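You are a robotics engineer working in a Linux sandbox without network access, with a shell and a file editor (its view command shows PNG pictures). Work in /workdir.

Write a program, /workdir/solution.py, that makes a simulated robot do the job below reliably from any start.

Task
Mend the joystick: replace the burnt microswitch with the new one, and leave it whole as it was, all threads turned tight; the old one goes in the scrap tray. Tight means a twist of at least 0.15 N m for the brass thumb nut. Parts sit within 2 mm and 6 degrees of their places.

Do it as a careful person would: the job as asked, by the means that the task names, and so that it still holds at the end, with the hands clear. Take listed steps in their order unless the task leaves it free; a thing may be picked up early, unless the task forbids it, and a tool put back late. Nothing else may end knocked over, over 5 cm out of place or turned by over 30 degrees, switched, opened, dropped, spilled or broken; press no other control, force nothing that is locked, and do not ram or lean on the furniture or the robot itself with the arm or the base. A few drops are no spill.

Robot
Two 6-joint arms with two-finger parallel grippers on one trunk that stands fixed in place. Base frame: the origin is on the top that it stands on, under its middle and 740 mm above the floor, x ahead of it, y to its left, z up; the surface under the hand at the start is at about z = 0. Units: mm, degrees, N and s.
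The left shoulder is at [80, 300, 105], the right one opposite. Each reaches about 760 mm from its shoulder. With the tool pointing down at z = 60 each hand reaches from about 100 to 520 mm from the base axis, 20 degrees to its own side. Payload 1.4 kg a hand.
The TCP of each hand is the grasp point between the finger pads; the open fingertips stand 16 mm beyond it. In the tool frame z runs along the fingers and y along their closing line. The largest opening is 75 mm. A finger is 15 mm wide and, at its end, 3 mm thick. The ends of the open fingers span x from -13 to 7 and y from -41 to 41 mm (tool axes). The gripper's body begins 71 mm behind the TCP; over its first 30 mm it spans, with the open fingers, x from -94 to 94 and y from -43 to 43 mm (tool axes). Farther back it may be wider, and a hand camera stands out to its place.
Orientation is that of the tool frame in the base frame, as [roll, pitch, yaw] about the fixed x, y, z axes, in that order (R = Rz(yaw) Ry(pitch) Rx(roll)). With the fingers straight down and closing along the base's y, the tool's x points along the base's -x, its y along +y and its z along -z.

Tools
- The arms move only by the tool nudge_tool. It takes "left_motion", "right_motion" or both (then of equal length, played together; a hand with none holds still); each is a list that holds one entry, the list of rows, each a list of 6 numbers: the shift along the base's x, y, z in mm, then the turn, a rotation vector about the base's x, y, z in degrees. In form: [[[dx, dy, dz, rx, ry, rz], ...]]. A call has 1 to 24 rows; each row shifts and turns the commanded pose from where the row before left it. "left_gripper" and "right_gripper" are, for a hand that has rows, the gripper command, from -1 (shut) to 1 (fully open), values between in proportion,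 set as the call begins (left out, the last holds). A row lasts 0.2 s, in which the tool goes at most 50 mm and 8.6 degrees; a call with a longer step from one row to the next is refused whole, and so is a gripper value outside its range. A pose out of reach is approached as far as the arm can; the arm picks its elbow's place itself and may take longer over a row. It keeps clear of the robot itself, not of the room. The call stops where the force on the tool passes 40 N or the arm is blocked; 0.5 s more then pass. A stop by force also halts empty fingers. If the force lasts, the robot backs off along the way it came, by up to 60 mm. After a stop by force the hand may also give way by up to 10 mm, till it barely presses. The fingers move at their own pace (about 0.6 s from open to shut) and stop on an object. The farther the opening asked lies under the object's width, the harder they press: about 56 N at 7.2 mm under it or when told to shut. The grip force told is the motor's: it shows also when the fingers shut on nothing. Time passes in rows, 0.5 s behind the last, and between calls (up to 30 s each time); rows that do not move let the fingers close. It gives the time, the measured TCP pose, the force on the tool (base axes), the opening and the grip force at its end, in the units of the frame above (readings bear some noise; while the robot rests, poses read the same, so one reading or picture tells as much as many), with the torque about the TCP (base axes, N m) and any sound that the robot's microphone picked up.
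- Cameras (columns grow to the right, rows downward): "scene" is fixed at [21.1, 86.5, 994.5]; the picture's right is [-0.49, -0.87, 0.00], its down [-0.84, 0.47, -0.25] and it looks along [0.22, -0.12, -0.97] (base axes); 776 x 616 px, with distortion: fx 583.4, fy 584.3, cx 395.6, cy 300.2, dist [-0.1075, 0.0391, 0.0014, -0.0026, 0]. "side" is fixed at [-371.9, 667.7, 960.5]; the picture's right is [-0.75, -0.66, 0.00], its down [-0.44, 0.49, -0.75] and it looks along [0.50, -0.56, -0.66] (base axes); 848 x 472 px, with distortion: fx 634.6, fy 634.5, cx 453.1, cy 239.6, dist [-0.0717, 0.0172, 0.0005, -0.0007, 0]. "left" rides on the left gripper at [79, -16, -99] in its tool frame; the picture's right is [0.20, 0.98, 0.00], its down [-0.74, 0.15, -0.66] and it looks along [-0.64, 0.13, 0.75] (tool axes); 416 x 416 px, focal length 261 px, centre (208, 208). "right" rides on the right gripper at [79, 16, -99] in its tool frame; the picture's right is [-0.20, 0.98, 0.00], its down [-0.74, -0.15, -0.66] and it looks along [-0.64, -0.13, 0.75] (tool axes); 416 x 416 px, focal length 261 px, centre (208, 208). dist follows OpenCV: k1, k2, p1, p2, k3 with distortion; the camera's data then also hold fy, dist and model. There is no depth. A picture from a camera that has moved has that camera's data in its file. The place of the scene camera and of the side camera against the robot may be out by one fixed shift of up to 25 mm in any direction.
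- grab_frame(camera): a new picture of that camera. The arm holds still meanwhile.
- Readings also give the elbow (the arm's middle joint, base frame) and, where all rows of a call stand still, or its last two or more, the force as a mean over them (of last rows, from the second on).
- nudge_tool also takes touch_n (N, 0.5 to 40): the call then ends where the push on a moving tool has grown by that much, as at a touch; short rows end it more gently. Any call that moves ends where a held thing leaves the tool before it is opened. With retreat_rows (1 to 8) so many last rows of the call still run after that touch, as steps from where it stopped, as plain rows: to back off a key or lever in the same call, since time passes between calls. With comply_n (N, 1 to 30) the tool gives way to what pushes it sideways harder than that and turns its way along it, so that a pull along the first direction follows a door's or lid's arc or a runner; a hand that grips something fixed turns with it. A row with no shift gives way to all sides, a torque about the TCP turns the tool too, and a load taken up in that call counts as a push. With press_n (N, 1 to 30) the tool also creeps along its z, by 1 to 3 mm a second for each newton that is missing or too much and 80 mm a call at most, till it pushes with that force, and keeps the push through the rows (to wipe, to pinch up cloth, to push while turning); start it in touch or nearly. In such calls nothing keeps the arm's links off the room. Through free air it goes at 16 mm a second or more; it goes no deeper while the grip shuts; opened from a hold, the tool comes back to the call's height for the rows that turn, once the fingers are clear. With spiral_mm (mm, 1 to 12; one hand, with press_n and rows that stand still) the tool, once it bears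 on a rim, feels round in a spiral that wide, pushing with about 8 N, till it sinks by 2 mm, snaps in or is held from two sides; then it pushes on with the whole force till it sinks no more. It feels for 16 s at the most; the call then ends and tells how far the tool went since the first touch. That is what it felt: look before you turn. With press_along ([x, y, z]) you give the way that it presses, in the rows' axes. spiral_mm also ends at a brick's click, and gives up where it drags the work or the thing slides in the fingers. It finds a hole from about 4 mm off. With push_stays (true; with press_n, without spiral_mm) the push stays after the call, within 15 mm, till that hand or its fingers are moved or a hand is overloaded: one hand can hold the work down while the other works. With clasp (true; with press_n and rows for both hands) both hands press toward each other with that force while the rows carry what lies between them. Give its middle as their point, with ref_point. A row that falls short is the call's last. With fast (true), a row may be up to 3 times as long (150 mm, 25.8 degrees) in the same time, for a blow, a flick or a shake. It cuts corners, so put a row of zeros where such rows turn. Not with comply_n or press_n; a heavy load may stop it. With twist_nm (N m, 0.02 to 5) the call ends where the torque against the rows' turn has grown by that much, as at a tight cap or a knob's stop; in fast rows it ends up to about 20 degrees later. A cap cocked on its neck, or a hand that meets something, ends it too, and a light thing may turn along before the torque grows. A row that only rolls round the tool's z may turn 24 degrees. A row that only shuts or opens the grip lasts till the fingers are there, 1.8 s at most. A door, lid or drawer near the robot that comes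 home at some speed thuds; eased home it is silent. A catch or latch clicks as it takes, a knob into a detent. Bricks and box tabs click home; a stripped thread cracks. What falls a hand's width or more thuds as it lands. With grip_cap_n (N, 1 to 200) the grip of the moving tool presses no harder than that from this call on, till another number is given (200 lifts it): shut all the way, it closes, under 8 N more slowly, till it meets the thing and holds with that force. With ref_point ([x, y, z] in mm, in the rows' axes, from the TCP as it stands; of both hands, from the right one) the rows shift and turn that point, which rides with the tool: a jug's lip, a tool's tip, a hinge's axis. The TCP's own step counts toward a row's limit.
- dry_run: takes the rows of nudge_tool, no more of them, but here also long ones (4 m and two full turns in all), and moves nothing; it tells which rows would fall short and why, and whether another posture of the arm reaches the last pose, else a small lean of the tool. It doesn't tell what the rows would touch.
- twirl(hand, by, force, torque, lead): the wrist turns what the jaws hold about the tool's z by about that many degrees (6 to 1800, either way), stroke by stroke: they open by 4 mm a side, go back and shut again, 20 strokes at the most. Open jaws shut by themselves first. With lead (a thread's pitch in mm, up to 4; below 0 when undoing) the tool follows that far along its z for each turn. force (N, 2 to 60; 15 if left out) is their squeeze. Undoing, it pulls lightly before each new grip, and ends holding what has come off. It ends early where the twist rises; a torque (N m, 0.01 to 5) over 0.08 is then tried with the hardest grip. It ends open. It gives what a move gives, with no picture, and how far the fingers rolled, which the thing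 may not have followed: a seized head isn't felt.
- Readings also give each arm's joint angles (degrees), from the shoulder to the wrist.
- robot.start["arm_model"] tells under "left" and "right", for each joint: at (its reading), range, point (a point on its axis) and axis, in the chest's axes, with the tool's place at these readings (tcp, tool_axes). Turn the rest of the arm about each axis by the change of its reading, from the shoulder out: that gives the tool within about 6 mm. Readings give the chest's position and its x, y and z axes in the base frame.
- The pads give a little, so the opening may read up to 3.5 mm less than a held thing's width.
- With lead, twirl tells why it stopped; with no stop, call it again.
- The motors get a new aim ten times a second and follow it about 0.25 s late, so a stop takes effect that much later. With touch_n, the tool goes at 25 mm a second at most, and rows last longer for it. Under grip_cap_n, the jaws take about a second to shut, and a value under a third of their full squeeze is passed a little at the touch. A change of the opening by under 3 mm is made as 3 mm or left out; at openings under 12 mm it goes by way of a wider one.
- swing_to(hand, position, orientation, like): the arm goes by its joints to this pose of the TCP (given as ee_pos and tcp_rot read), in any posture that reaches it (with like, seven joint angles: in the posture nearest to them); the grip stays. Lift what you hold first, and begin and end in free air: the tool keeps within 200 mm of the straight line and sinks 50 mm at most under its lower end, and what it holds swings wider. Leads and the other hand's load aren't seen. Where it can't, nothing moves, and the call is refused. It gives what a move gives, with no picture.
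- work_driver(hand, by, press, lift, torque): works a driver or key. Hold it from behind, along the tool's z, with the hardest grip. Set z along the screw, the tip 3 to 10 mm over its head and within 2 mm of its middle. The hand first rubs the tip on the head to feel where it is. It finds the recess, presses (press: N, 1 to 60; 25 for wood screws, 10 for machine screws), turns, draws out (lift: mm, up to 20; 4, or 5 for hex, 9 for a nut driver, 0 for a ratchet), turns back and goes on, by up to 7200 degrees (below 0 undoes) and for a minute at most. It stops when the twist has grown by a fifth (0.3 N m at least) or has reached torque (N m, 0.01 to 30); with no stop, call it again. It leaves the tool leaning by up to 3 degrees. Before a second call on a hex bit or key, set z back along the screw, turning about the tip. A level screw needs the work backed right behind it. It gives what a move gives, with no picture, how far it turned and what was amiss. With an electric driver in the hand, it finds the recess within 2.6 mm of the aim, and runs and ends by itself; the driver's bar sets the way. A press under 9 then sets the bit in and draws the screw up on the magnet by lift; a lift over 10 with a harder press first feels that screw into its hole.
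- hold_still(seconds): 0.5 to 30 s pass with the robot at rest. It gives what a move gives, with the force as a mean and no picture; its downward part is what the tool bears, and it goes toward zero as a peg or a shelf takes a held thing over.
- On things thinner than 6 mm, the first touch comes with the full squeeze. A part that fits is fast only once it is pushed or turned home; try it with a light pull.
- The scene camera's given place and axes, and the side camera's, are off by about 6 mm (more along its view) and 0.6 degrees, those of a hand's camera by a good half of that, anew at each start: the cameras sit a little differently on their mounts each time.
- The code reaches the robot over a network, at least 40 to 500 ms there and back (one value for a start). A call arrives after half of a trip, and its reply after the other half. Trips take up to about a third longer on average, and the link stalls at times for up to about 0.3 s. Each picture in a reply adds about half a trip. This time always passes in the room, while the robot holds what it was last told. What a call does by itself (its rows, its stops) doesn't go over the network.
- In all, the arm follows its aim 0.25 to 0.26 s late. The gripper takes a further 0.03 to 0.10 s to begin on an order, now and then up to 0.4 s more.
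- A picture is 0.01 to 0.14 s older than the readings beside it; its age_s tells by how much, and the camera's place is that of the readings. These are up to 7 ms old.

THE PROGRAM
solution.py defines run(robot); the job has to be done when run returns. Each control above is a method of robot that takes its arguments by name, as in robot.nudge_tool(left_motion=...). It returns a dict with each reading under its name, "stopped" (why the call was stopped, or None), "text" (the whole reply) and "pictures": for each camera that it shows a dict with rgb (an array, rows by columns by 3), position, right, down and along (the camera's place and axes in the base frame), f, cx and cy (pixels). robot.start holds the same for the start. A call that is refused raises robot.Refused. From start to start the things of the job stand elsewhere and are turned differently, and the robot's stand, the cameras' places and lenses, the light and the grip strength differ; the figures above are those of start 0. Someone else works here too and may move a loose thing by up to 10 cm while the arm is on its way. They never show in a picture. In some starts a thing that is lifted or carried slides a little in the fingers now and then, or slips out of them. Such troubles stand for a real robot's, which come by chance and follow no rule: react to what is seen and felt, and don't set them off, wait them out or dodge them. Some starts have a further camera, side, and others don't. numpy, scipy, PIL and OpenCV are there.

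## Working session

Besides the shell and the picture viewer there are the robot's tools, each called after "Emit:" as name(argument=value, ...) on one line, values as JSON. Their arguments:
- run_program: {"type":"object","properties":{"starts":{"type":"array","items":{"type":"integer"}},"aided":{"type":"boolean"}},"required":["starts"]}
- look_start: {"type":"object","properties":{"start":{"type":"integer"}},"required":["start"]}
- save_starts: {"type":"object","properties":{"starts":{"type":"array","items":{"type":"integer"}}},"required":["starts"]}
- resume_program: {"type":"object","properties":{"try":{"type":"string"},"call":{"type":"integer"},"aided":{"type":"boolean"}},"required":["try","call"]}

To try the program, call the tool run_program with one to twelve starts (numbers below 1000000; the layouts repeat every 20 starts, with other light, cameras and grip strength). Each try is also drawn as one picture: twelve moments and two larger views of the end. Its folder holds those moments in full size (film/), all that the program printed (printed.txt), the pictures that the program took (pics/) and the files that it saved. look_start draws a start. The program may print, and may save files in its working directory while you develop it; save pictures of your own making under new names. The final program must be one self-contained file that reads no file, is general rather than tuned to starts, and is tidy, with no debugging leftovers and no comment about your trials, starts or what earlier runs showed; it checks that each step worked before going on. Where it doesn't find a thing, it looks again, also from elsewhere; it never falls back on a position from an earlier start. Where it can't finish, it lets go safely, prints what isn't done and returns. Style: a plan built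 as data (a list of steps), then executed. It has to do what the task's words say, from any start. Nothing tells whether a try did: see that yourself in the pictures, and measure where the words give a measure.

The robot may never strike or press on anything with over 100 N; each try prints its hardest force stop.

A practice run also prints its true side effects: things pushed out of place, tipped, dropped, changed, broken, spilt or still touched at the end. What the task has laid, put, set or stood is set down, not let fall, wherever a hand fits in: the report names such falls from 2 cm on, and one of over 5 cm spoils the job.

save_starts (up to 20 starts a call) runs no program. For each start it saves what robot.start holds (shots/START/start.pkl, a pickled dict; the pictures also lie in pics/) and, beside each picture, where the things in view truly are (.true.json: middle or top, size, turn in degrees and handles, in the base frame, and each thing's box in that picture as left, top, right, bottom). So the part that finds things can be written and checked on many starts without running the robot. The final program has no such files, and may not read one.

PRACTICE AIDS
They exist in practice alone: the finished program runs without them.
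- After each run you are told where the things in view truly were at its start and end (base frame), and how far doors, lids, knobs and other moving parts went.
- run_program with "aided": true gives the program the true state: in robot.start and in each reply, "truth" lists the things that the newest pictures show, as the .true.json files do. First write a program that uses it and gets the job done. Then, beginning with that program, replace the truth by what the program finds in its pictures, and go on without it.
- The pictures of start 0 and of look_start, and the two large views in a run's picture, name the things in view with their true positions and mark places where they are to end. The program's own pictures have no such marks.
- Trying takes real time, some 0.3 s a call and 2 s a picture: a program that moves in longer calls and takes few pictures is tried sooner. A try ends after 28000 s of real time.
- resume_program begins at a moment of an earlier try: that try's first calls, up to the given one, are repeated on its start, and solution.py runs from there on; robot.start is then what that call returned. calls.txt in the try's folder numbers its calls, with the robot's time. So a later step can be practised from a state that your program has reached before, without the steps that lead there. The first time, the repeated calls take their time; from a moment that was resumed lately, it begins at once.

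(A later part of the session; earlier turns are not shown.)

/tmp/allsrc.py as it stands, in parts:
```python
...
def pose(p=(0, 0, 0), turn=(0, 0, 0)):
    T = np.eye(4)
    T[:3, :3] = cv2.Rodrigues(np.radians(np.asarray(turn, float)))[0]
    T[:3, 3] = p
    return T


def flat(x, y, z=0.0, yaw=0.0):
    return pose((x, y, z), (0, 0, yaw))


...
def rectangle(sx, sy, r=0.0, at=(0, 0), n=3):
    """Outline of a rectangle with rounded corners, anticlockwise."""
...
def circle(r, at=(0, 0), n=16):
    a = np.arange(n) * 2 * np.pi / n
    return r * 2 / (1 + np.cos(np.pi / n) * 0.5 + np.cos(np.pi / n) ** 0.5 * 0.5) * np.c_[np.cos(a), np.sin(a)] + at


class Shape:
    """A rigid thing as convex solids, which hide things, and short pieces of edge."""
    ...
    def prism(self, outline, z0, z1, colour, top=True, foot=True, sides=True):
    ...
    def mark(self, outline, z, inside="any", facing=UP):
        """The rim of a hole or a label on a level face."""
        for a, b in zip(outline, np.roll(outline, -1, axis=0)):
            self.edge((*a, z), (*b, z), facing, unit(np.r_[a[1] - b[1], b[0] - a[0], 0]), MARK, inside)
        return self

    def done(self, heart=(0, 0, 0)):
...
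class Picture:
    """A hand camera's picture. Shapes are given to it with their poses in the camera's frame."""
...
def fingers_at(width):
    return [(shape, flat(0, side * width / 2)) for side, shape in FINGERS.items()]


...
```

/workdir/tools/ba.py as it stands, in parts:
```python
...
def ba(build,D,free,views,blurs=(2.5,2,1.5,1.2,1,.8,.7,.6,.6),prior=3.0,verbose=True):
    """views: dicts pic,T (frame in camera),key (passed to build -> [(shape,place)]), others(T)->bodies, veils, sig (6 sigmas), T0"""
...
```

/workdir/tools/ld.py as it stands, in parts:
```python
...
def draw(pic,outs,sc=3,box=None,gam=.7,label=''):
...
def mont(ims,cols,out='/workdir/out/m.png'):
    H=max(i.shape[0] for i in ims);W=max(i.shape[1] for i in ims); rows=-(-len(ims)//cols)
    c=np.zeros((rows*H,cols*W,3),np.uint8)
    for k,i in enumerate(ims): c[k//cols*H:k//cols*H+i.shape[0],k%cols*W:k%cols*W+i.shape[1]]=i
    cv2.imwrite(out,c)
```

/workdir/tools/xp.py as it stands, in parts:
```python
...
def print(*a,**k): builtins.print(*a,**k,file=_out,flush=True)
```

```bash
cd /workdir; grep -vE "^(turned|back|   grip|seen)" runs/008_start2/dev.txt | cut -c1-230 | sed -n 1,125p
```

```text
  sight A #3 0.81 231 corr [-0.6   4.2  -2.39  0.8  -0.07  0.58]
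range -165.2728304504718 79.72716954952821
  sight n0 #5 0.79 224 corr [ 0.28 -0.16 -0.21 -0.12 -0.07  0.03]
  sight n1 #7 0.74 293 corr [ 0.51 -1.29 -0.74  0.27 -0.16 -0.26]
down #8 miss [ 0.   -0.85  0.14  0.04 -0.33 -0.35] F [ 0.3 -0.4  0. ] w 42.1 t 12.3
  sight n2 #9 0.73 283 corr [ 0.97  0.94 -0.26  0.13  0.16  0.27]
[('brass thumb nut', [248.0, 135.0, 129.0], 144.0, 0), ('brass thumb nut', [248.0, 45.0, 128.0], -90.0, 0)]
  sight b #15 0.73 288 corr [-0.56 -1.21 -0.49  0.01  0.08 -0.2 ]
  sight b #24 0.74 293 corr [ 0.01 -0.38 -0.13  0.12  0.01 -0.19]
  sight b #33 0.72 287 corr [ 0.24  0.25 -0.1   0.04 -0.01  0.06]
[('brass thumb nut', [249.0, 134.0, 138.0], 66.0, 0), ('brass thumb nut', [248.0, 45.0, 128.0], -90.0, 0)]
[('brass thumb nut', [250.0, 133.0, 139.0], -48.0, 1), ('brass thumb nut', [248.0, 45.0, 128.0], -90.0, 0)]
pull #39 miss [-0.04  0.06 10.21  0.06  0.19 -0.01] F [ 0.5 -0.9 -0.5] w 23.0 t 103.6
  sight off #41 0.89 107 corr [ 1.57 -0.88 -0.08 -0.05 -0.16 -0.04]
[('brass thumb nut', [250.0, 134.0, 155.0], -48.0, 0), ('brass thumb nut', [248.0, 45.0, 128.0], -90.0, 0)]
held 0.6678009550075299 [ 0.45 -0.16 18.08] [250.   133.72 148.73]
place [245. 225.  10.] -10.19510500721604
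   #42 nudge_tool {} stopped in row 12 (left hand): the held thing left the tool; the commanded pose is now the measured one ['heard: thud', 'stopped in row 12 (left hand): the held thing left the tool; the commanded pose is now t
held 0.0 False
near #45 miss [-2.27  0.95  0.32 -0.37  0.42  0.03] F [ 0.9 -1.2  0. ] w 20.3 t 112.9
set 0 #46 miss [ 1.38 -1.63  1.7  -0.26 -0.46 -0.21] F [0.3 1.6 0.6] w 20.3 t 114.1
set -2 #47 miss [ 0.77 -0.71 -0.87 -0.14 -0.34  0.16] F [ 0.4 -0.4  0.1] w 20.3 t 115.7
set -4 #48 miss [ 1.19  0.2  -1.88 -0.22 -0.43  0.02] F [-0.2 -0.3  3. ] w 20.3 t 117.1
[('brass thumb nut', [239.0, 179.0, 17.0], -100.0, 0), ('brass thumb nut', [248.0, 45.0, 128.0], -90.0, 0)]
[('brass thumb nut', [239.0, 179.0, 17.0], -100.0, 0), ('brass thumb nut', [248.0, 45.0, 128.0], -90.0, 0)]
lies 0.0027859818136825136 [245. 225.  10.] -10.19510500721604
range -174.6237401452642 67.37625985473579
  sight n0 #55 0.88 114 corr [-0.25  0.67 -0.48  0.09 -0.08  0.09]
  sight n1 #57 0.78 216 corr [-0.19  0.75 -0.11 -0.04 -0.07  0.11]
down #58 miss [ 0.15 -0.36  0.91 -0.09 -0.04 -0.13] F [ 0.6 -1.8  0.2] w 42.1 t 131.2
  sight n2 #59 0.79 219 corr [ 0.32  0.3  -0.13 -0.02  0.01 -0.01]
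[('brass thumb nut', [239.0, 179.0, 17.0], -100.0, 0), ('brass thumb nut', [248.0, 45.0, 129.0], 146.0, 0)]
  sight b #65 0.77 216 corr [-0.96 -0.55  0.16  0.05 -0.37  0.07]
  sight b #74 0.76 210 corr [-0.82 -0.7   0.   -0.05 -0.3   0.02]
  sight b #83 0.77 215 corr [-0.37  0.11 -0.08  0.01 -0.07 -0.02]
[('brass thumb nut', [239.0, 179.0, 17.0], -100.0, 0), ('brass thumb nut', [251.0, 46.0, 138.0], 41.0, 1)]
pull #86 miss [ 0.49 -0.46  9.05  0.04 -0.26 -0.06] F [-0.9  1.1 -0.3] w 23.0 t 214.7
  sight off #88 0.74 163 corr [0.97 0.64 0.56 0.12 0.08 0.1 ]
[('brass thumb nut', [239.0, 179.0, 17.0], -100.0, 0), ('brass thumb nut', [251.0, 45.0, 155.0], 41.0, 1)]
held 0.6858140233416149 [-0.1   1.27 17.35] [248.94  44.87 150.25]
place [290. 240.  10.] 7.407203195080356
held 0.81 [-0.25 -1.12 -0.42 -0.09  0.25 -0.  ]
near #91 miss [ 0.39  2.35  1.93 -0.08 -0.13 -0.03] F [0.7 0.  0.3] w 23.0 t 222.4
set 0 #92 miss [ 0.12  1.62  0.87  0.16  0.01 -0.16] F [-0.8  0.4  2. ] w 23.0 t 223.9
set -2 #93 miss [ 0.11  1.24  0.76  0.17  0.01 -0.16] F [0.  0.9 3.5] w 23.0 t 225.3
set -4 #94 miss [ 0.13  1.14  0.66  0.17  0.01 -0.16] F [0.2 1.  3.4] w 23.0 t 226.9
[('brass thumb nut', [239.0, 179.0, 17.0], -100.0, 0), ('brass thumb nut', [293.0, 238.0, 17.0], -19.0, 1)]
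[('brass thumb nut', [239.0, 179.0, 17.0], -100.0, 0), ('brass thumb nut', [293.0, 238.0, 17.0], -19.0, 0)]
lies 0.7649920458579392 [289.48 240.2   10.  ] 7.3908305476623735
KEPT nuts call 99
  sight p0 #101 0.72 176 corr [-0.4   0.41  0.24  0.21 -0.32  0.01]
down #103 miss [ 0.72  0.18  0.54 -0.34 -0.13  0.15] F [ 0.7 -1.1  1.2] w 74.9 t 238.9
  sight p1 #104 0.76 188 corr [-0.53 -0.66 -0.07  0.05 -0.08 -0.13]
shut #105 miss [ 0.25 -0.38  0.26 -0.32 -0.26  0.07] F [ 0.1 -1.9  0.4] w 55.0 t 240.1
  sight p2 #106 0.74 170 corr [-0.01 -0.08  0.01  0.   -0.03 -0.01]
lift #107 miss [-0.2  -0.4  -0.95  0.05  0.21 -0.07] F [-1.3  0.8 -0.6] w 55.0 t 241.7
  sight p3 #108 0.67 73 corr [ 0.09  0.15  0.07  0.03 -0.02 -0.03]
held 0.81 [ 0.04  0.09  0.04  0.21 -0.49  0.01] [('link board', [249.0, 90.0, 101.0], -90.0, 0), ('gate plate', [249.0, 90.0, 109.0], -90.0, 0), ('dust guard', [249.0, 89.0, 123.0], -90.0, 0)]
lift #109 miss [ 0.09 -0.09 -1.61 -0.08  0.15  0.14] F [-1.3  0.4 -1.1] w 55.0 t 244.7
  sight p3 #110 0.59 56 corr [-0.51  0.52 -0.22 -0.09 -0.04 -0.09]
held 0.82 [ 0.04 -0.04 -0.09  0.01 -0.02 -0.  ] [('link board', [249.0, 90.0, 101.0], -90.0, 0), ('gate plate', [249.0, 90.0, 109.0], -90.0, 0), ('dust guard', [249.0, 90.0, 144.0], -90.0, 0)]
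place [380. 150.  10.] 0.09757014525082543
held 0.82 [ 0.02  0.03  0.08  0.03 -0.22  0.07]
near #113 miss [-0.3   0.21  3.61  0.03 -0.11  0.25] F [-1.  -0.9 -0.4] w 55.0 t 249.3
set 0 #114 miss [ 0.59 -0.69  0.09 -0.12 -0.12 -0.07] F [ 0.  -0.1  0.5] w 55.0 t 250.7
set -2 #115 miss [ 0.99 -0.17 -0.41 -0.08 -0.2   0.06] F [-0.4 -0.2  1.6] w 55.0 t 251.9
set -4 #116 miss [ 1.04 -0.77 -0.92 -0.12 -0.23  0.1 ] F [ 0.2 -0.1  4.1] w 55.0 t 253.3
[('dust guard', [382.0, 147.0, 14.0], -90.0, 0)]
[('dust guard', [382.0, 147.0, 14.0], -90.0, 0)]
lies 0.8388979566716853 [381.14 149.51  10.  ] 0.15904160061585007
KEPT guard call 121
  sight p0 #125 0.69 107 corr [-0.16  0.68 -0.33  0.24 -0.23 -0.03]
down #127 miss [-0.94  0.41 -0.08 -0.33  0.04 -0.04] F [ 0.   0.5 -0.1] w 74.9 t 264.3
  sight p1 #128 0.71 116 corr [ 0.1  -0.63  0.16 -0.01 -0.05 -0.04]
shut #131 miss [ 0.02  0.63 -0.1   0.21 -0.07 -0.01] F [ 0.   0.6 -0.1] w 55.4 t 267.1
  sight p2 #132 0.66 95 corr [-0.03 -0.11 -0.05 -0.26  0.06  0.03]
lift #133 miss [-0.17  0.06 -1.75  0.08  0.2  -0.17] F [-1.4  1.1 -1.3] w 55.4 t 268.7
  sight p3 #134 0.68 56 corr [ 0.01  0.26 -0.03 -0.01  0.01  0.03]
held 0.66 [-0.07  0.97  0.19  0.08 -0.37 -0.11] [('link board', [249.0, 90.0, 101.0], -90.0, 0), ('gate plate', [248.0, 90.0, 113.0], -90.0, 0), ('dust guard', [382.0, 147.0, 14.0], -90.0, 0)]
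lift #135 miss [-0.05 -0.42 -0.74  0.16  0.27  0.17] F [-1.   0.6 -0.7] w 55.4 t 272.6
  sight p3 #136 0.72 52 corr [-0.3   0.12  0.09  0.12 -0.01  0.04]
held 0.67 [-0.1   0.08  0.33 -0.05  0.23 -0.02] [('link board', [249.0, 90.0, 101.0], -90.0, 0), ('gate plate', [249.0, 90.0, 145.0], -90.0, 0), ('dust guard', [382.0, 147.0, 14.0], -90.0, 0)]
place [380. 270.  10.] 90.14475991789436
held 0.72 [ 0.14 -0.88 -0.13  0.85 -0.31  0.28]
near #139 miss [-0.05 -0.6   2.02 -0.26 -0.02  0.14] F [-1.  -0.4  0.6] w 55.4 t 279.2
set 0 #140 miss [-0.21 -0.71  0.85 -0.21  0.09 -0.11] F [0.  0.3 1.2] w 55.4 t 280.4
set -2 #141 miss [-0.12 -0.55  0.64 -0.13  0.1  -0.1 ] F [-0.2 -0.3  2.8] w 55.4 t 281.9
set -4 #142 miss [ 0.02 -0.18  0.38 -0.13  0.11 -0.03] F [-1.1 -0.2  4.1] w 55.4 t 283.5
[('gate plate', [382.0, 267.0, 15.0], 0.0, 0)]
[('gate plate', [382.0, 267.0, 15.0], 0.0, 0)]
lies 0.6904173340897901 [380.73 269.77  10.  ] 90.23831063742938
KEPT gate call 147
  sight p0 #151 0.77 116 corr [-0.04  0.54 -0.39  0.21 -0.19 -0.06]
down #153 miss [-0.25 -0.3   0.84  0.05  0.09 -0.42] F [ 0.6 -1.1 -0.4] w 74.9 t 296.1
  sight p1 #154 0.72 98 corr [ 0.31 -0.5   0.22 -0.11 -0.09  0.01]
shut #157 miss [-0.23 -0.1   0.85 -0.06 -0.04  0.17] F [-0.5  0.4  0.1] w 55.0 t 298.9
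  sight p2 #158 0.73 87 corr [ 0.16 -0.16 -0.09 -0.06  0.08 -0.01]
lift #159 miss [ 0.18 -0.16  0.27 -0.04 -0.03 -0.03] F [ 0.  -0.2 -0.7] w 55.0 t 300.5
  sight p3 #160 0.83 50 corr [-0.07  0.11  0.02  0.03  0.04  0.04]
held 0.75 [-0.09 -0.81 -0.01  0.6  -0.61  0.02] [('link board', [249.0, 89.0, 108.0], -90.0, 0), ('gate plate', [382.0, 267.0, 15.0], 0.0, 0), ('dust guard', [382.0, 147.0, 14.0], -90.0, 0)]
lift #161 miss [ 0.42 -0.35 -0.21 -0.11  0.    0.03] F [0.3 0.7 0.6] w 55.0 t 304.7
  sight p3 #162 0.9 37 corr [-0.14 -0.1   0.28  0.04  0.04 -0.08]
held 0.71 [ 0.05  0.73  0.03 -0.39  0.04 -0.04] [('link board', [249.0, 89.0, 145.0], -90.0, 0), ('gate plate', [382.0, 267.0, 15.0], 0.0, 0), ('dust guard', [382.0, 147.0, 14.0], -90.0, 0)]
place [380.  15.  10.] -0.002412842645248695
held 0.78 [ 0.06 -0.47  0.12  0.25  0.07  0.15]
near #165 miss [0.21 1.57 1.77 0.15 0.3  0.14] F [-0.5  0.3  0.1] w 55.0 t 309.3
set 0 #166 miss [ 1.34 -0.11  2.52 -0.07 -0.03  0.13] F [ 0.2  1.1 -0.1] w 55.0 t 310.5
set -2 #167 miss [ 3.34 -2.11  2.08 -0.5  -0.53  0.09] F [0.8 0.1 0.1] w 55.0 t 312.1
set -4 #168 miss [ 3.55 -2.17 -0.54 -0.6  -0.63  0.1 ] F [ 1.  -0.6  4. ] w 55.0 t 314.1
[('link board', [385.0, 12.0, 13.0], -90.0, 0)]
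[('link board', [384.0, 12.0, 13.0], -90.0, 0)]
lies 0.8152686395355884 [383.04  13.5   10.  ] 0.057662297136561326
KEPT link call 173
[('microswitch', [83.0, 101.0, 5.0], -78.0, 0), ('microswitch', [249.0, 64.0, 93.0], -180.0, 0), ('microswitch', [274.0, 90.0, 93.0], -90.0, 0), ('microswitch', [248.0, 115.0, 93.0], 0.0, 0), ('burnt microswitch', [222.0, 90.0, 93
KEPT end call 183
```

```bash
cd /workdir; cat > tools/shots.py <<'EOF'
import sys; sys.path.insert(0,'/workdir/tools')
from ld import *
def load(run):
    st,log=pickle.load(open(f'/workdir/runs/{run}/log.pkl','rb')); S=pickle.load(open(f'/workdir/runs/{run}/shots.pkl','rb'))
    for s in S: s['data']=log[s['n']-1][2]['pictures'][s['hand']]; s['pic']=Picture(s['data']); s['truth']=log[s['n']-1][2].get('truth')
    return st,log,S
if __name__=='__main__':
    st,log,S=load(sys.argv[1]); sc=float(sys.argv[3]); box=eval(sys.argv[4])
    sel=[s for s in S if s['tag'] in sys.argv[5:] or str(s['n']) in sys.argv[5:]]
    mont([draw(s['pic'],[],sc,box,label=f"{s['tag']} {s['n']}") for s in sel],int(sys.argv[2]))
EOF
python3 tools/shots.py 008_start2 4 1.15 "(0,0,416,330)" open top
```

```text
(no output)
```

View /workdir/out/m.png

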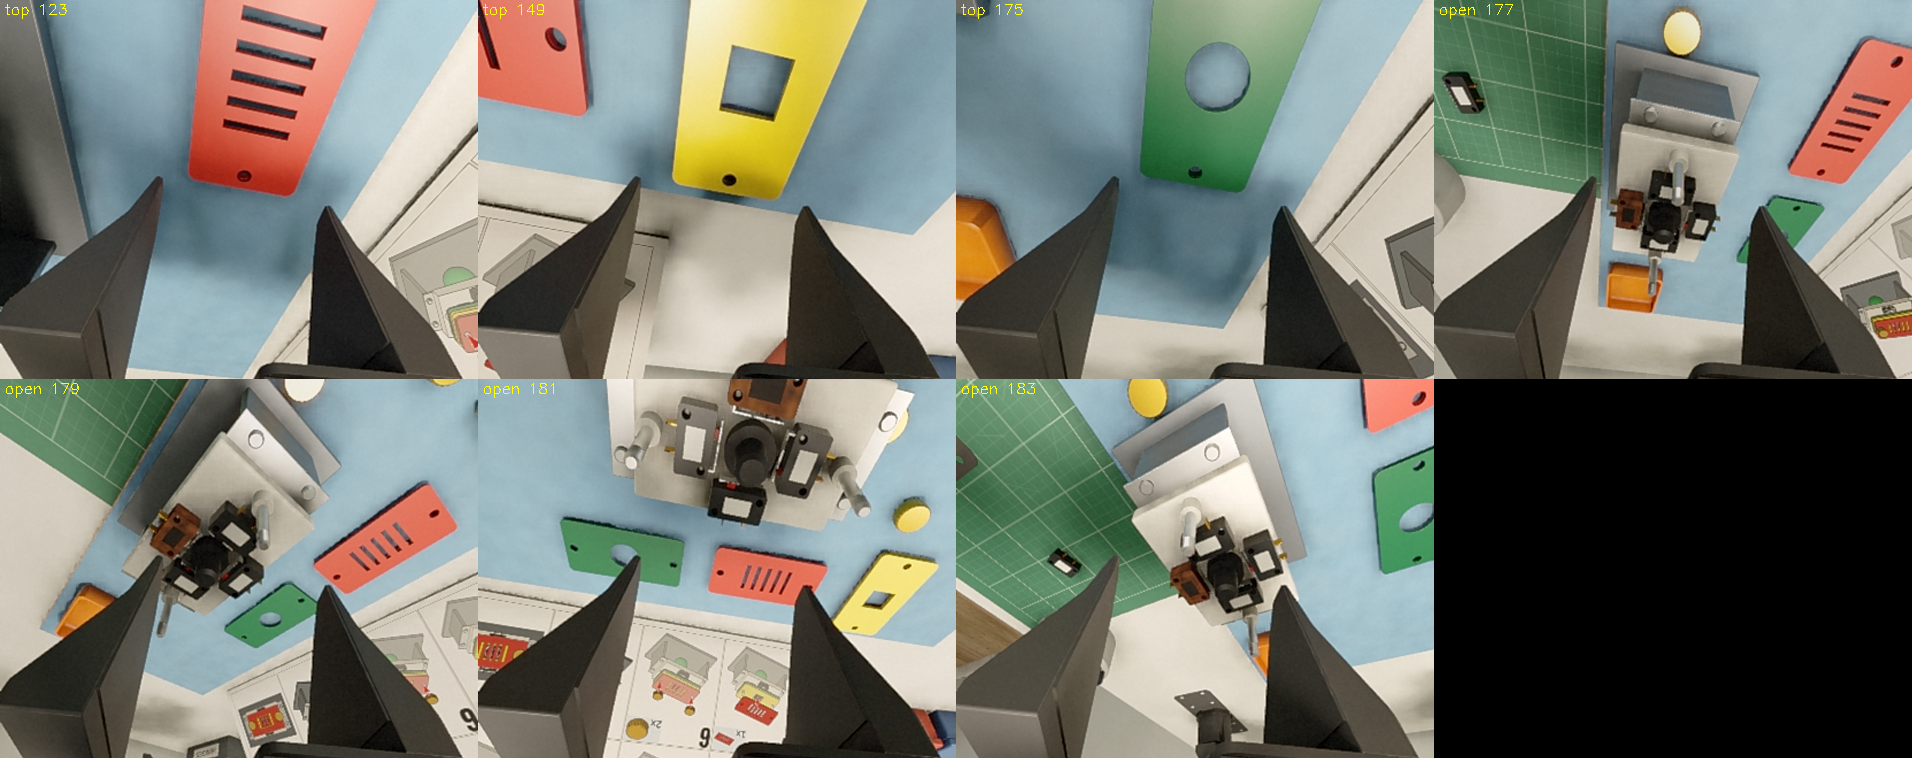

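```bash
cd /workdir; python3 - <<'EOF'
import sys; sys.path.insert(0,'tools')
from shots import *
st,log,S=load('008_start2'); g={s['n']:s for s in S}
mont([draw(g[181]['pic'],[],3.6,(100,0,260,150)),draw(g[179]['pic'],[],3.6,(60,80,260,150)),draw(g[177]['pic'],[],3.6,(80,120,260,150)),draw(g[183]['pic'],[],3.6,(100,80,260,150))],2)
EOF
```

```text
(no output)
```

View /workdir/out/m.png

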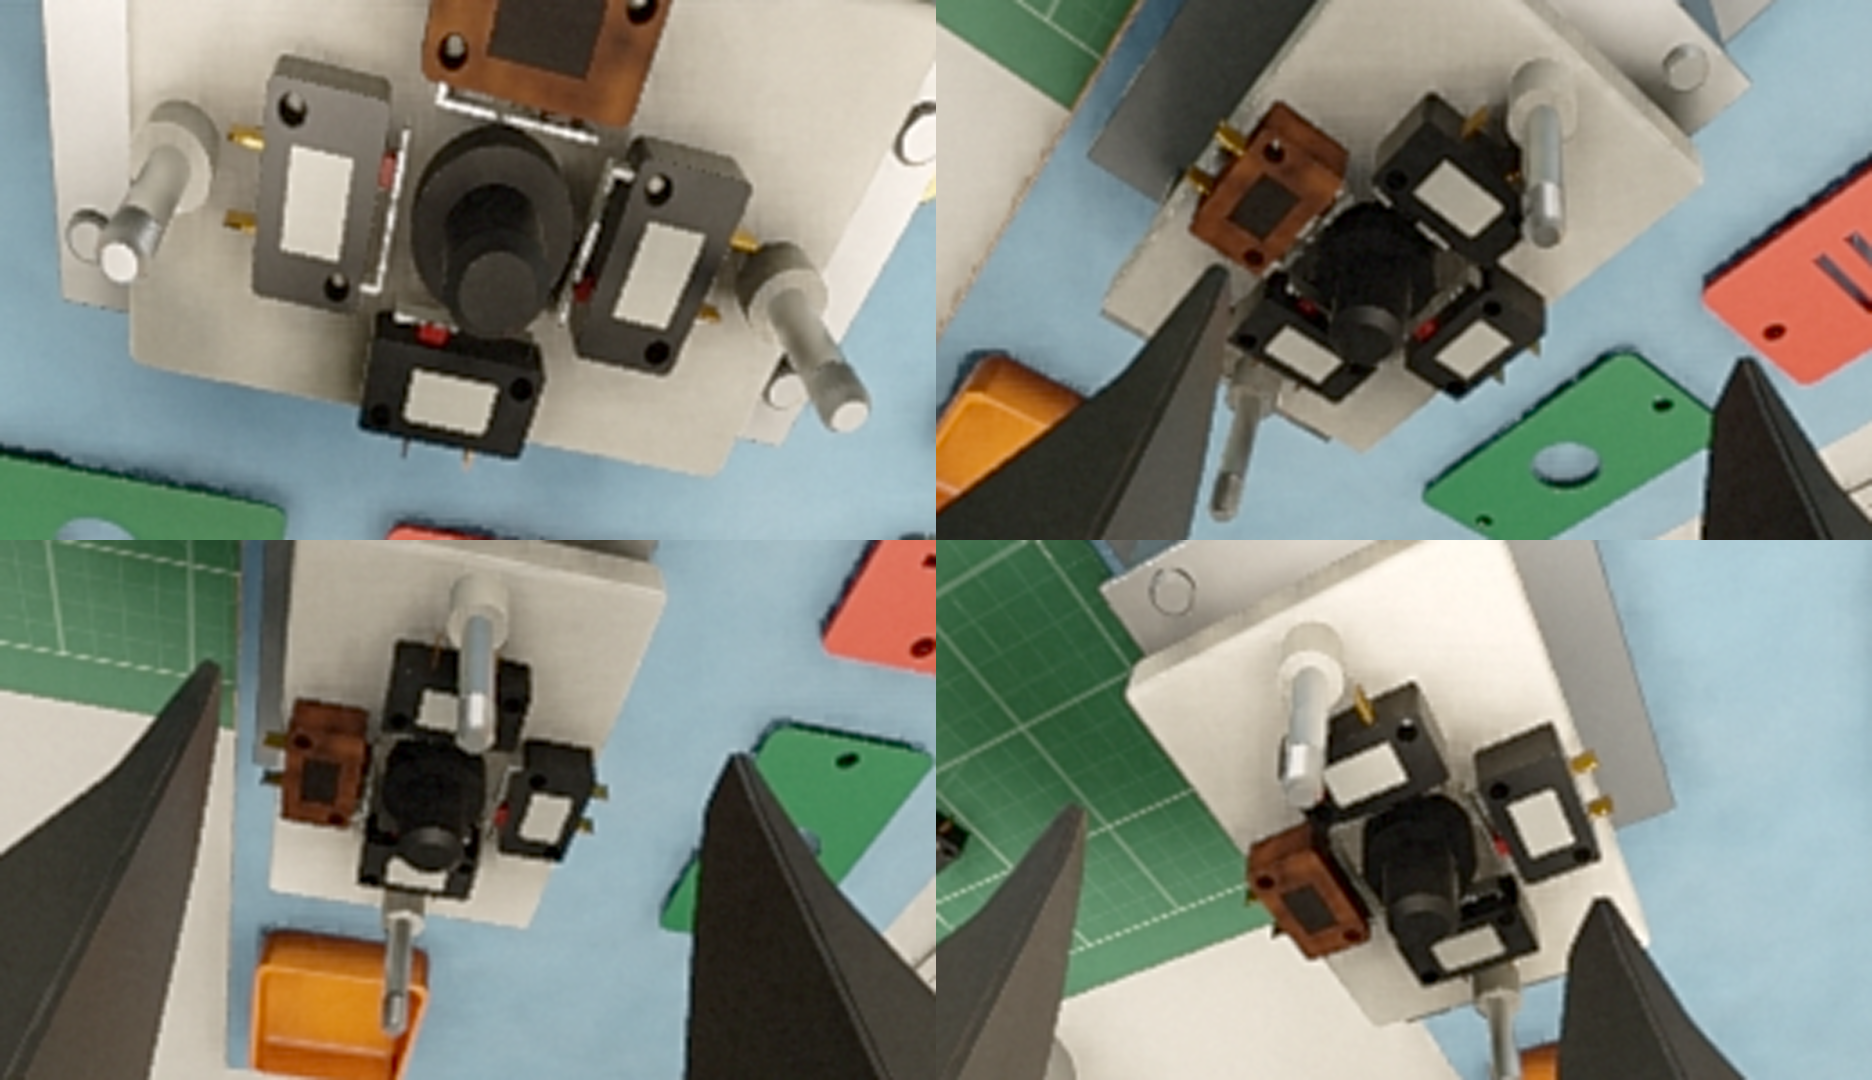

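```bash
cd /workdir
python3 - <<'EOF'
import sys; sys.path.insert(0,'tools')
from shots import *
st,log,S=load('008_start2')
for k in (38,39,41,42): 
    n,a,r=log[k]; print(k+1,n,len(a['left_motion'][0]) if 'left_motion' in a else '',r.get('time_s'),r.get('left_ee_pos'),r.get('left_grip_width'),r.get('left_gripper_force'))
print(log[41][2]['text']); print(np.cumsum(log[41][1]['left_motion'][0],0)[:,:3].round().T); print({k:v for k,v in log[41][2].items() if k not in ('text',) and 'right' not in k})
g={s['n']:s for s in S}
mont([draw(g[n]['pic'],[],2.2,(90,20,260,220),label=str(n)) for n in (9,38,41,88,108,110,136,162)],4)
EOF
```

```text
39 nudge_tool 4 103.6 [249.0, 128.9, 161.0] 23.0 14.9
40 nudge_tool 4 105.0 [249.4, 128.8, 170.1] 23.0 14.5
42 nudge_tool 21 108.5 [241.7, 190.1, 177.0] 20.3 0.0
43 nudge_tool 10 111.1 [248.7, 219.3, 38.9] 20.3 0.0
time_s: 108.5
left_ee_pos: [241.7, 190.1, 177.0]
left_tcp_rot: [-178.0, 0.8, -166.4]
left_contact_force: [-0.1, -1.0, 0.1]
left_ft_torque: [0.02, 0.01, 0.03]
left_grip_width: 20.3
left_gripper_force: 0.0
left_joint angles: [23.1, -6.3, 0.0, 98.6, 85.9, 88.8, 36.7]
left_elbow: [52.1, 303.9, 366.9]
right_ee_pos: [398.0, -296.0, 120.3]
right_tcp_rot: [179.6, -1.5, 179.8]
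right_contact_force: [0.4, -0.5, 0.0]
right_ft_torque: [0.01, 0.03, 0.03]
right_grip_width: 74.9
right_gripper_force: 0.1
right_joint angles: [0.4, 26.2, 0.0, 73.5, 81.7, 89.6, 0.6]
right_elbow: [197.1, -299.0, 341.8]
left joints allow a turn about the tool's z of: [170.0, -80.0]
chest position: [0.0, 0.0, 105.0]
chest axes: [[1.0, 0.0, 0.0], [0.0, 1.0, 0.0], [0.0, 0.0, 1.0]]
heard: thud
stopped in row 12 (left hand): the held thing left the tool; the commanded pose is now the measured one
[[  -0.   -2.   -3.   -5.   -5.   -6.   -8.   -9.   -9.  -10.   -9.   -8.   -6.   -4.   -2.    0.    4.    4.    2.   -1.   -5.]
 [   1.    4.    6.   10.   13.   18.   24.   31.   38.   46.   54.   63.   71.   80.   88.   91.   89.   86.   87.   88.   89.]
 [   8.    8.    8.    8.    8.    7.    7.    7.    7.    6.    6.    6.    5.    5.    5.  -17.  -47.  -74.  -98. -118. -134.]]
{'stopped': 'stopped in row 12 (left hand): the held thing left the tool; the commanded pose is now the measured one', 'time_s': 108.5, 'left_ee_pos': [241.7, 190.1, 177.0], 'left_tcp_rot': [-178.0, 0.8, -166.4], 'left_contact_force': [-0.1, -1.0, 0.1], 'left_ft_torque': [0.02, 0.01, 0.03], 'left_grip_width': 20.3, 'left_gripper_force': 0.0, 'left_joint angles': [23.1, -6.3, 0.0, 98.6, 85.9, 88.8, 36.7], 'left_elbow': [52.1, 303.9, 366.9], "left joints allow a turn about the tool's z of": [170.0, -80.0], 'chest position': [0.0, 0.0, 105.0], 'chest axes': [[1.0, 0.0, 0.0], [0.0, 1.0, 0.0], [0.0, 0.0, 1.0]], 'heard': 'thud', 'stopped in row 12 (left hand)': 'the held thing left the tool; the commanded pose is now the measured one', 'truth': [{'name': 'microswitch', 'centre': [83.0, 101.0, 5.0], 'size': [28.0, 24.0, 10.0], 'yaw': -78.0, 'tilt': 0, 'foot_top_z': [0.0, 10.0]}, {'name': 'microswitch', 'centre':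 [274.0, 90.0, 93.0], 'size': [28.0, 24.0, 10.0], 'yaw': -90.0, 'tilt': 0, 'foot_top_z': [88.0, 98.0]}, {'name': 'link board', 'centre': [248.0, 90.0, 101.0], 'size': [106.0, 56.0, 7.0], 'yaw': -90.0, 'tilt': 0, 'foot_top_z': [98.0, 105.0]}, {'name': 'gate plate', 'centre': [248.0, 90.0, 109.0], 'size': [106.0, 56.0, 9.0], 'yaw': -90.0, 'tilt': 0, 'foot_top_z': [105.0, 114.0]}, {'name': 'dust guard', 'centre': [248.0, 90.0, 118.0], 'size': [106.0, 56.0, 8.0], 'yaw': -90.0, 'tilt': 0, 'foot_top_z': [114.0, 122.0]}, {'name': 'brass thumb nut', 'centre': [239.0, 179.0, 17.0], 'size': [24.0, 24.0, 13.0], 'yaw': -100.0, 'tilt': 0, 'foot_top_z': [10.0, 23.0]}, {'name': 'brass thumb nut', 'centre': [248.0, 45.0, 128.0], 'size': [24.0, 24.0, 13.0], 'yaw': -90.0, 'tilt': 0, 'foot_top_z': [121.0, 135.0]}, {'name': 'burnt microswitch', 'centre': [222.0, 90.0, 93.0], 'size': [28.0, 24.0, 10.0], 'yaw': 90.0, 'tilt': 0, 'foot_top_z': [88.0, 98.0]}, {'name': 'scrap tray', 'top': [240.0, -125.0, 14.0], 'size': [80.0, 60.0], 'yaw': -90.0}, {'name': 'arcade joystick', 'centre': [248.0, 90.0, 70.0], 'size': [150.0, 100.0, 119.0], 'yaw': -90.0, 'tilt': 0, 'foot_top_z': [10.0, 129.0]}, {'name': 'joystick kit board', 'centre': [320.0, 90.0, 5.0], 'size': [600.0, 260.0, 10.0], 'yaw': -90.0, 'tilt': 0, 'foot_top_z': [0.0, 10.0]}, {'name': 'scrap tray', 'centre': [240.0, -125.0, 21.0], 'size': [90.0, 70.0, 22.0], 'yaw': -90.0, 'tilt': 0, 'foot_top_z': [10.0, 32.0]}, {'name': 'hinges case', 'centre': [657.0, -415.0, 32.0], 'size': [154.0, 104.0, 64.0], 'yaw': -95.0, 'tilt': 0, 'foot_top_z': [0.0, 64.0]}, {'name': 'joystick leaflet', 'centre': [580.0, 27.0, 133.0], 'size': [420.0, 193.0, 265.0], 'yaw': -92.0, 'tilt': 0, 'foot_top_z': [0.0, 265.0]}, {'name': 'duster', 'centre': [299.0, 535.0, 23.0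], 'corners': [[233.0, 576.0, 38.0], [312.0, 447.0, 24.0], [378.0, 498.0, 28.0], [287.0, 623.0, 25.0]], 'top_z': 60.0, 'own_corners': [[287.0, 623.0, 25.0], [280.0, 537.0, 5.0], [260.0, 479.0, 10.0], [378.0, 536.0, 6.0]], 'lies_open': 0.19}, {'name': 'rag tub', 'centre': [290.0, 535.0, 20.0], 'size': [184.0, 184.0, 40.0], 'yaw': -90.0, 'tilt': 0, 'foot_top_z': [0.0, 40.0]}], 'pictures': {}}
```

View /workdir/out/m.png

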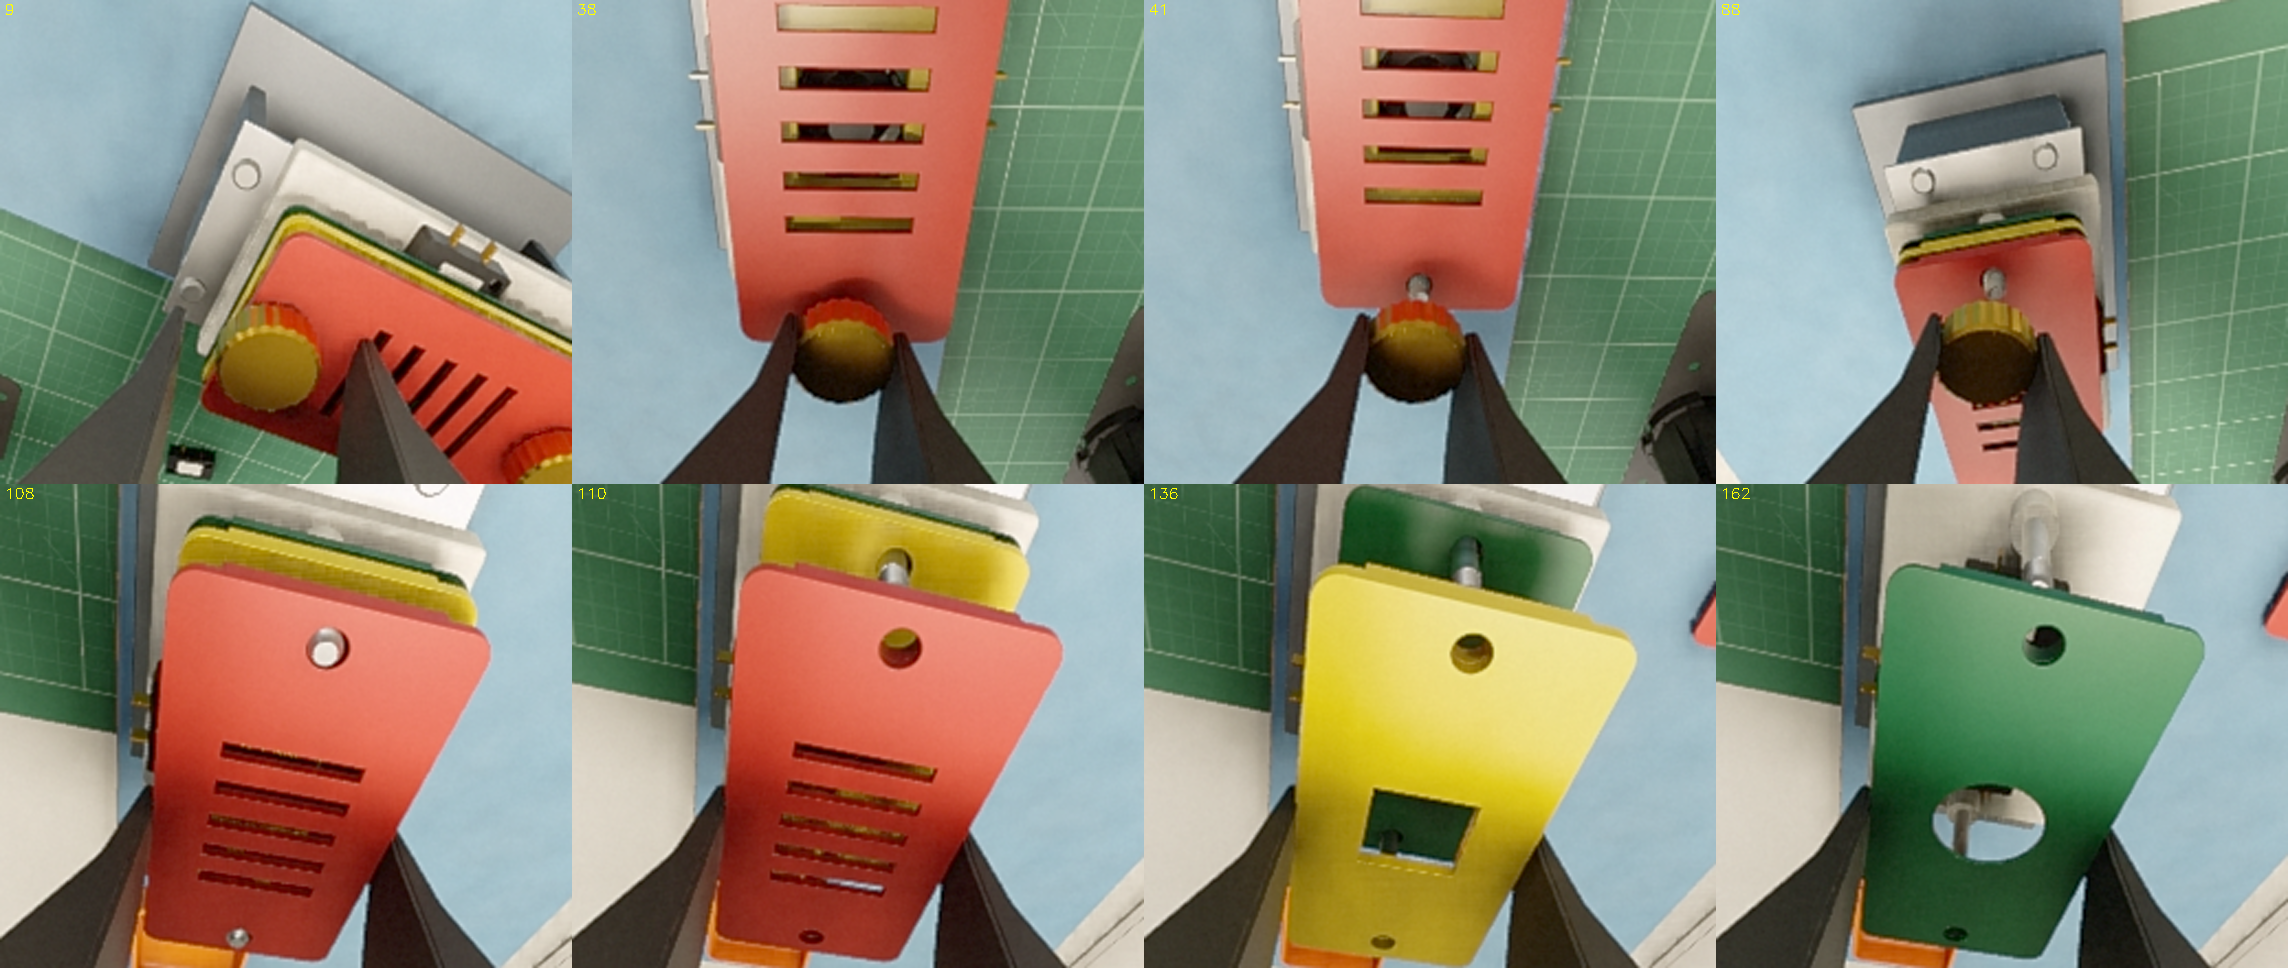

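```bash
cd /workdir; cat > tools/geo3.py <<'EOF'
import sys; sys.path.insert(0,'/workdir/tools')
from shots import *
from ba import ba
st,log,S=load('008_start2')
D=dict(sr=3,sz=128,br=5,bz=97.6,ar=10,az=96,cr=6,cz=108,hz=87.2,wz=97.6,wx=28,wy=16,wc=25,wr=1.5,lx=14,ly=7,lox=0,loy=0,hx=11,hy=5,hr=1.7,tx0=-5,tx1=5,ty=13,tz0=3,tz1=7,vx0=-11,vx1=10,vy0=-11,vy1=-10.3,vz0=3,vz1=7,ux=5,uw=4,uy=-10,ny=45)
def switch(d,c):
    s=Shape(3); z=d.wz-87.6
    s.prism(rectangle(d.wx,d.wy,d.wr,n=1),0,z,c)
    s.mark(rectangle(d.lx,d.ly,at=(d.lox,d.loy)),z,'white' if c=='black' else 'black')
    for k in (1,-1): s.mark(circle(d.hr,(k*d.hx,k*d.hy),6),z)
    for x in (d.tx0,d.tx1): s.prism(rectangle(.8,d.ty-8,at=(x,(d.ty+8)/2)),d.tz0,d.tz1,'brass')
    s.prism(rectangle(d.vx1-d.vx0,d.vy1-d.vy0,at=((d.vx0+d.vx1)/2,(d.vy0+d.vy1)/2)),d.vz0,d.vz1,'any')
    s.prism(rectangle(d.uw,-8-d.uy,at=(d.ux,(d.uy-8)/2)),3.5,6.5,'red')
    return s.done()
def build(D,key):
    d=type('d',(),D)
    s=Shape(4).prism(rectangle(100,150),10,18,'grey')
    for k in (1,-1):
        s.prism(rectangle(60,5,at=(0,k*62.5)),18,75,'grey',top=False)
        for j in (1,-1): s.prism(circle(4,(j*20,k*62),8),76.6,78,'grey',foot=False)
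        s.prism(circle(d.br,(0,k*d.ny),12),87.6,d.bz,'white')
        s.prism(circle(d.sr,(0,k*d.ny),8),d.bz,d.sz,'any',foot=False)
    s.prism(rectangle(65,135),75,76.6,'grey',top=False,sides=False)
    s.prism(rectangle(70.4,106.4,2,n=2),76.6,d.hz,'white')
    s.prism(circle(d.ar),87.6,d.az,'black').prism(circle(d.cr,n=12),d.az,d.cz,'black',foot=False)
    out=[(s.done(),pose((0,0,-100)))]
    for a in range(4): out.append((switch(d,'brown' if a==1 else 'black'),pose((0,0,-100))@flat(0,0,87.6,90*a)@flat(0,d.wc)))
    return out
views=[]
for s in S:
    if s['tag']=='open':
        C=inv(s['tool']@s['mount']); T=C@s['things']['joy']@pose((0,0,100)); veil=[(a,inv(s['mount'])@p) for a,p in fingers_at(75)]
        f=fit(s['pic'],build(D,0),T,np.diag([2,2,2,.5,.5,.5])**2,[(BOARD,C@s['things']['board'])],veil); print(f.share,gap(inv(T)@f.T,np.eye(4)))
        views.append(dict(pic=s['pic'],T=f.T,veils=veil,sig=[1,1,1,.3,.3,.3]))
D=ba(build,D,[k for k in D if k not in('wr','vy1')],views,blurs=(2.5,2.5,2,2,1.5,1.2,1,.8,.7,.6,.6),prior=2)
mont([draw(v['pic'],[v['o']],3.6,b) for v,b in zip(views,[(80,120,260,150),(60,80,260,150),(100,0,260,150),(100,80,260,150)])],2)
EOF
python3 tools/geo3.py
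```

```text
0.7539545366071914 [-0.06 -0.14 -0.15  0.04  0.04  0.09]
0.7361707145199158 [-0.41 -0.04 -0.31 -0.01 -0.01  0.1 ]
0.675105494490659 [-0.04  1.   -1.    0.04  0.4   0.65]
0.7632439824229437 [-0.61 -0.52  0.05 -0.01 -0.11 -0.03]
sr=2.80(0.05) sz=127.91(0.22) br=5.60(0.09) bz=97.21(0.32) ar=11.55(0.09) az=96.27(0.39) cr=7.07(0.13) cz=112.02(0.32) hz=85.94(0.16) wz=97.41(0.13) wx=28.01(0.11) wy=16.07(0.09) wc=24.87(0.04) lx=13.46(0.15) ly=8.43(0.12) lox=-0.14(0.08) loy=0.06(0.07) hx=10.60(0.09) hy=4.44(0.09) hr=2.02(0.07) tx0=-6.08(0.12) tx1=4.90(0.11) ty=12.91(0.15) tz0=2.59(0.30) tz1=6.95(0.21) vx0=-11.00(2.00) vx1=10.00(2.00) vy0=-10.07(0.11) vz0=6.47(0.44) vz1=6.92(0.26) ux=4.88(0.16) uw=3.80(0.32) uy=-10.07(0.17) ny=45.29(0.09)
share [0.82 0.79 0.81 0.82] rms 0.3897491314252405
```

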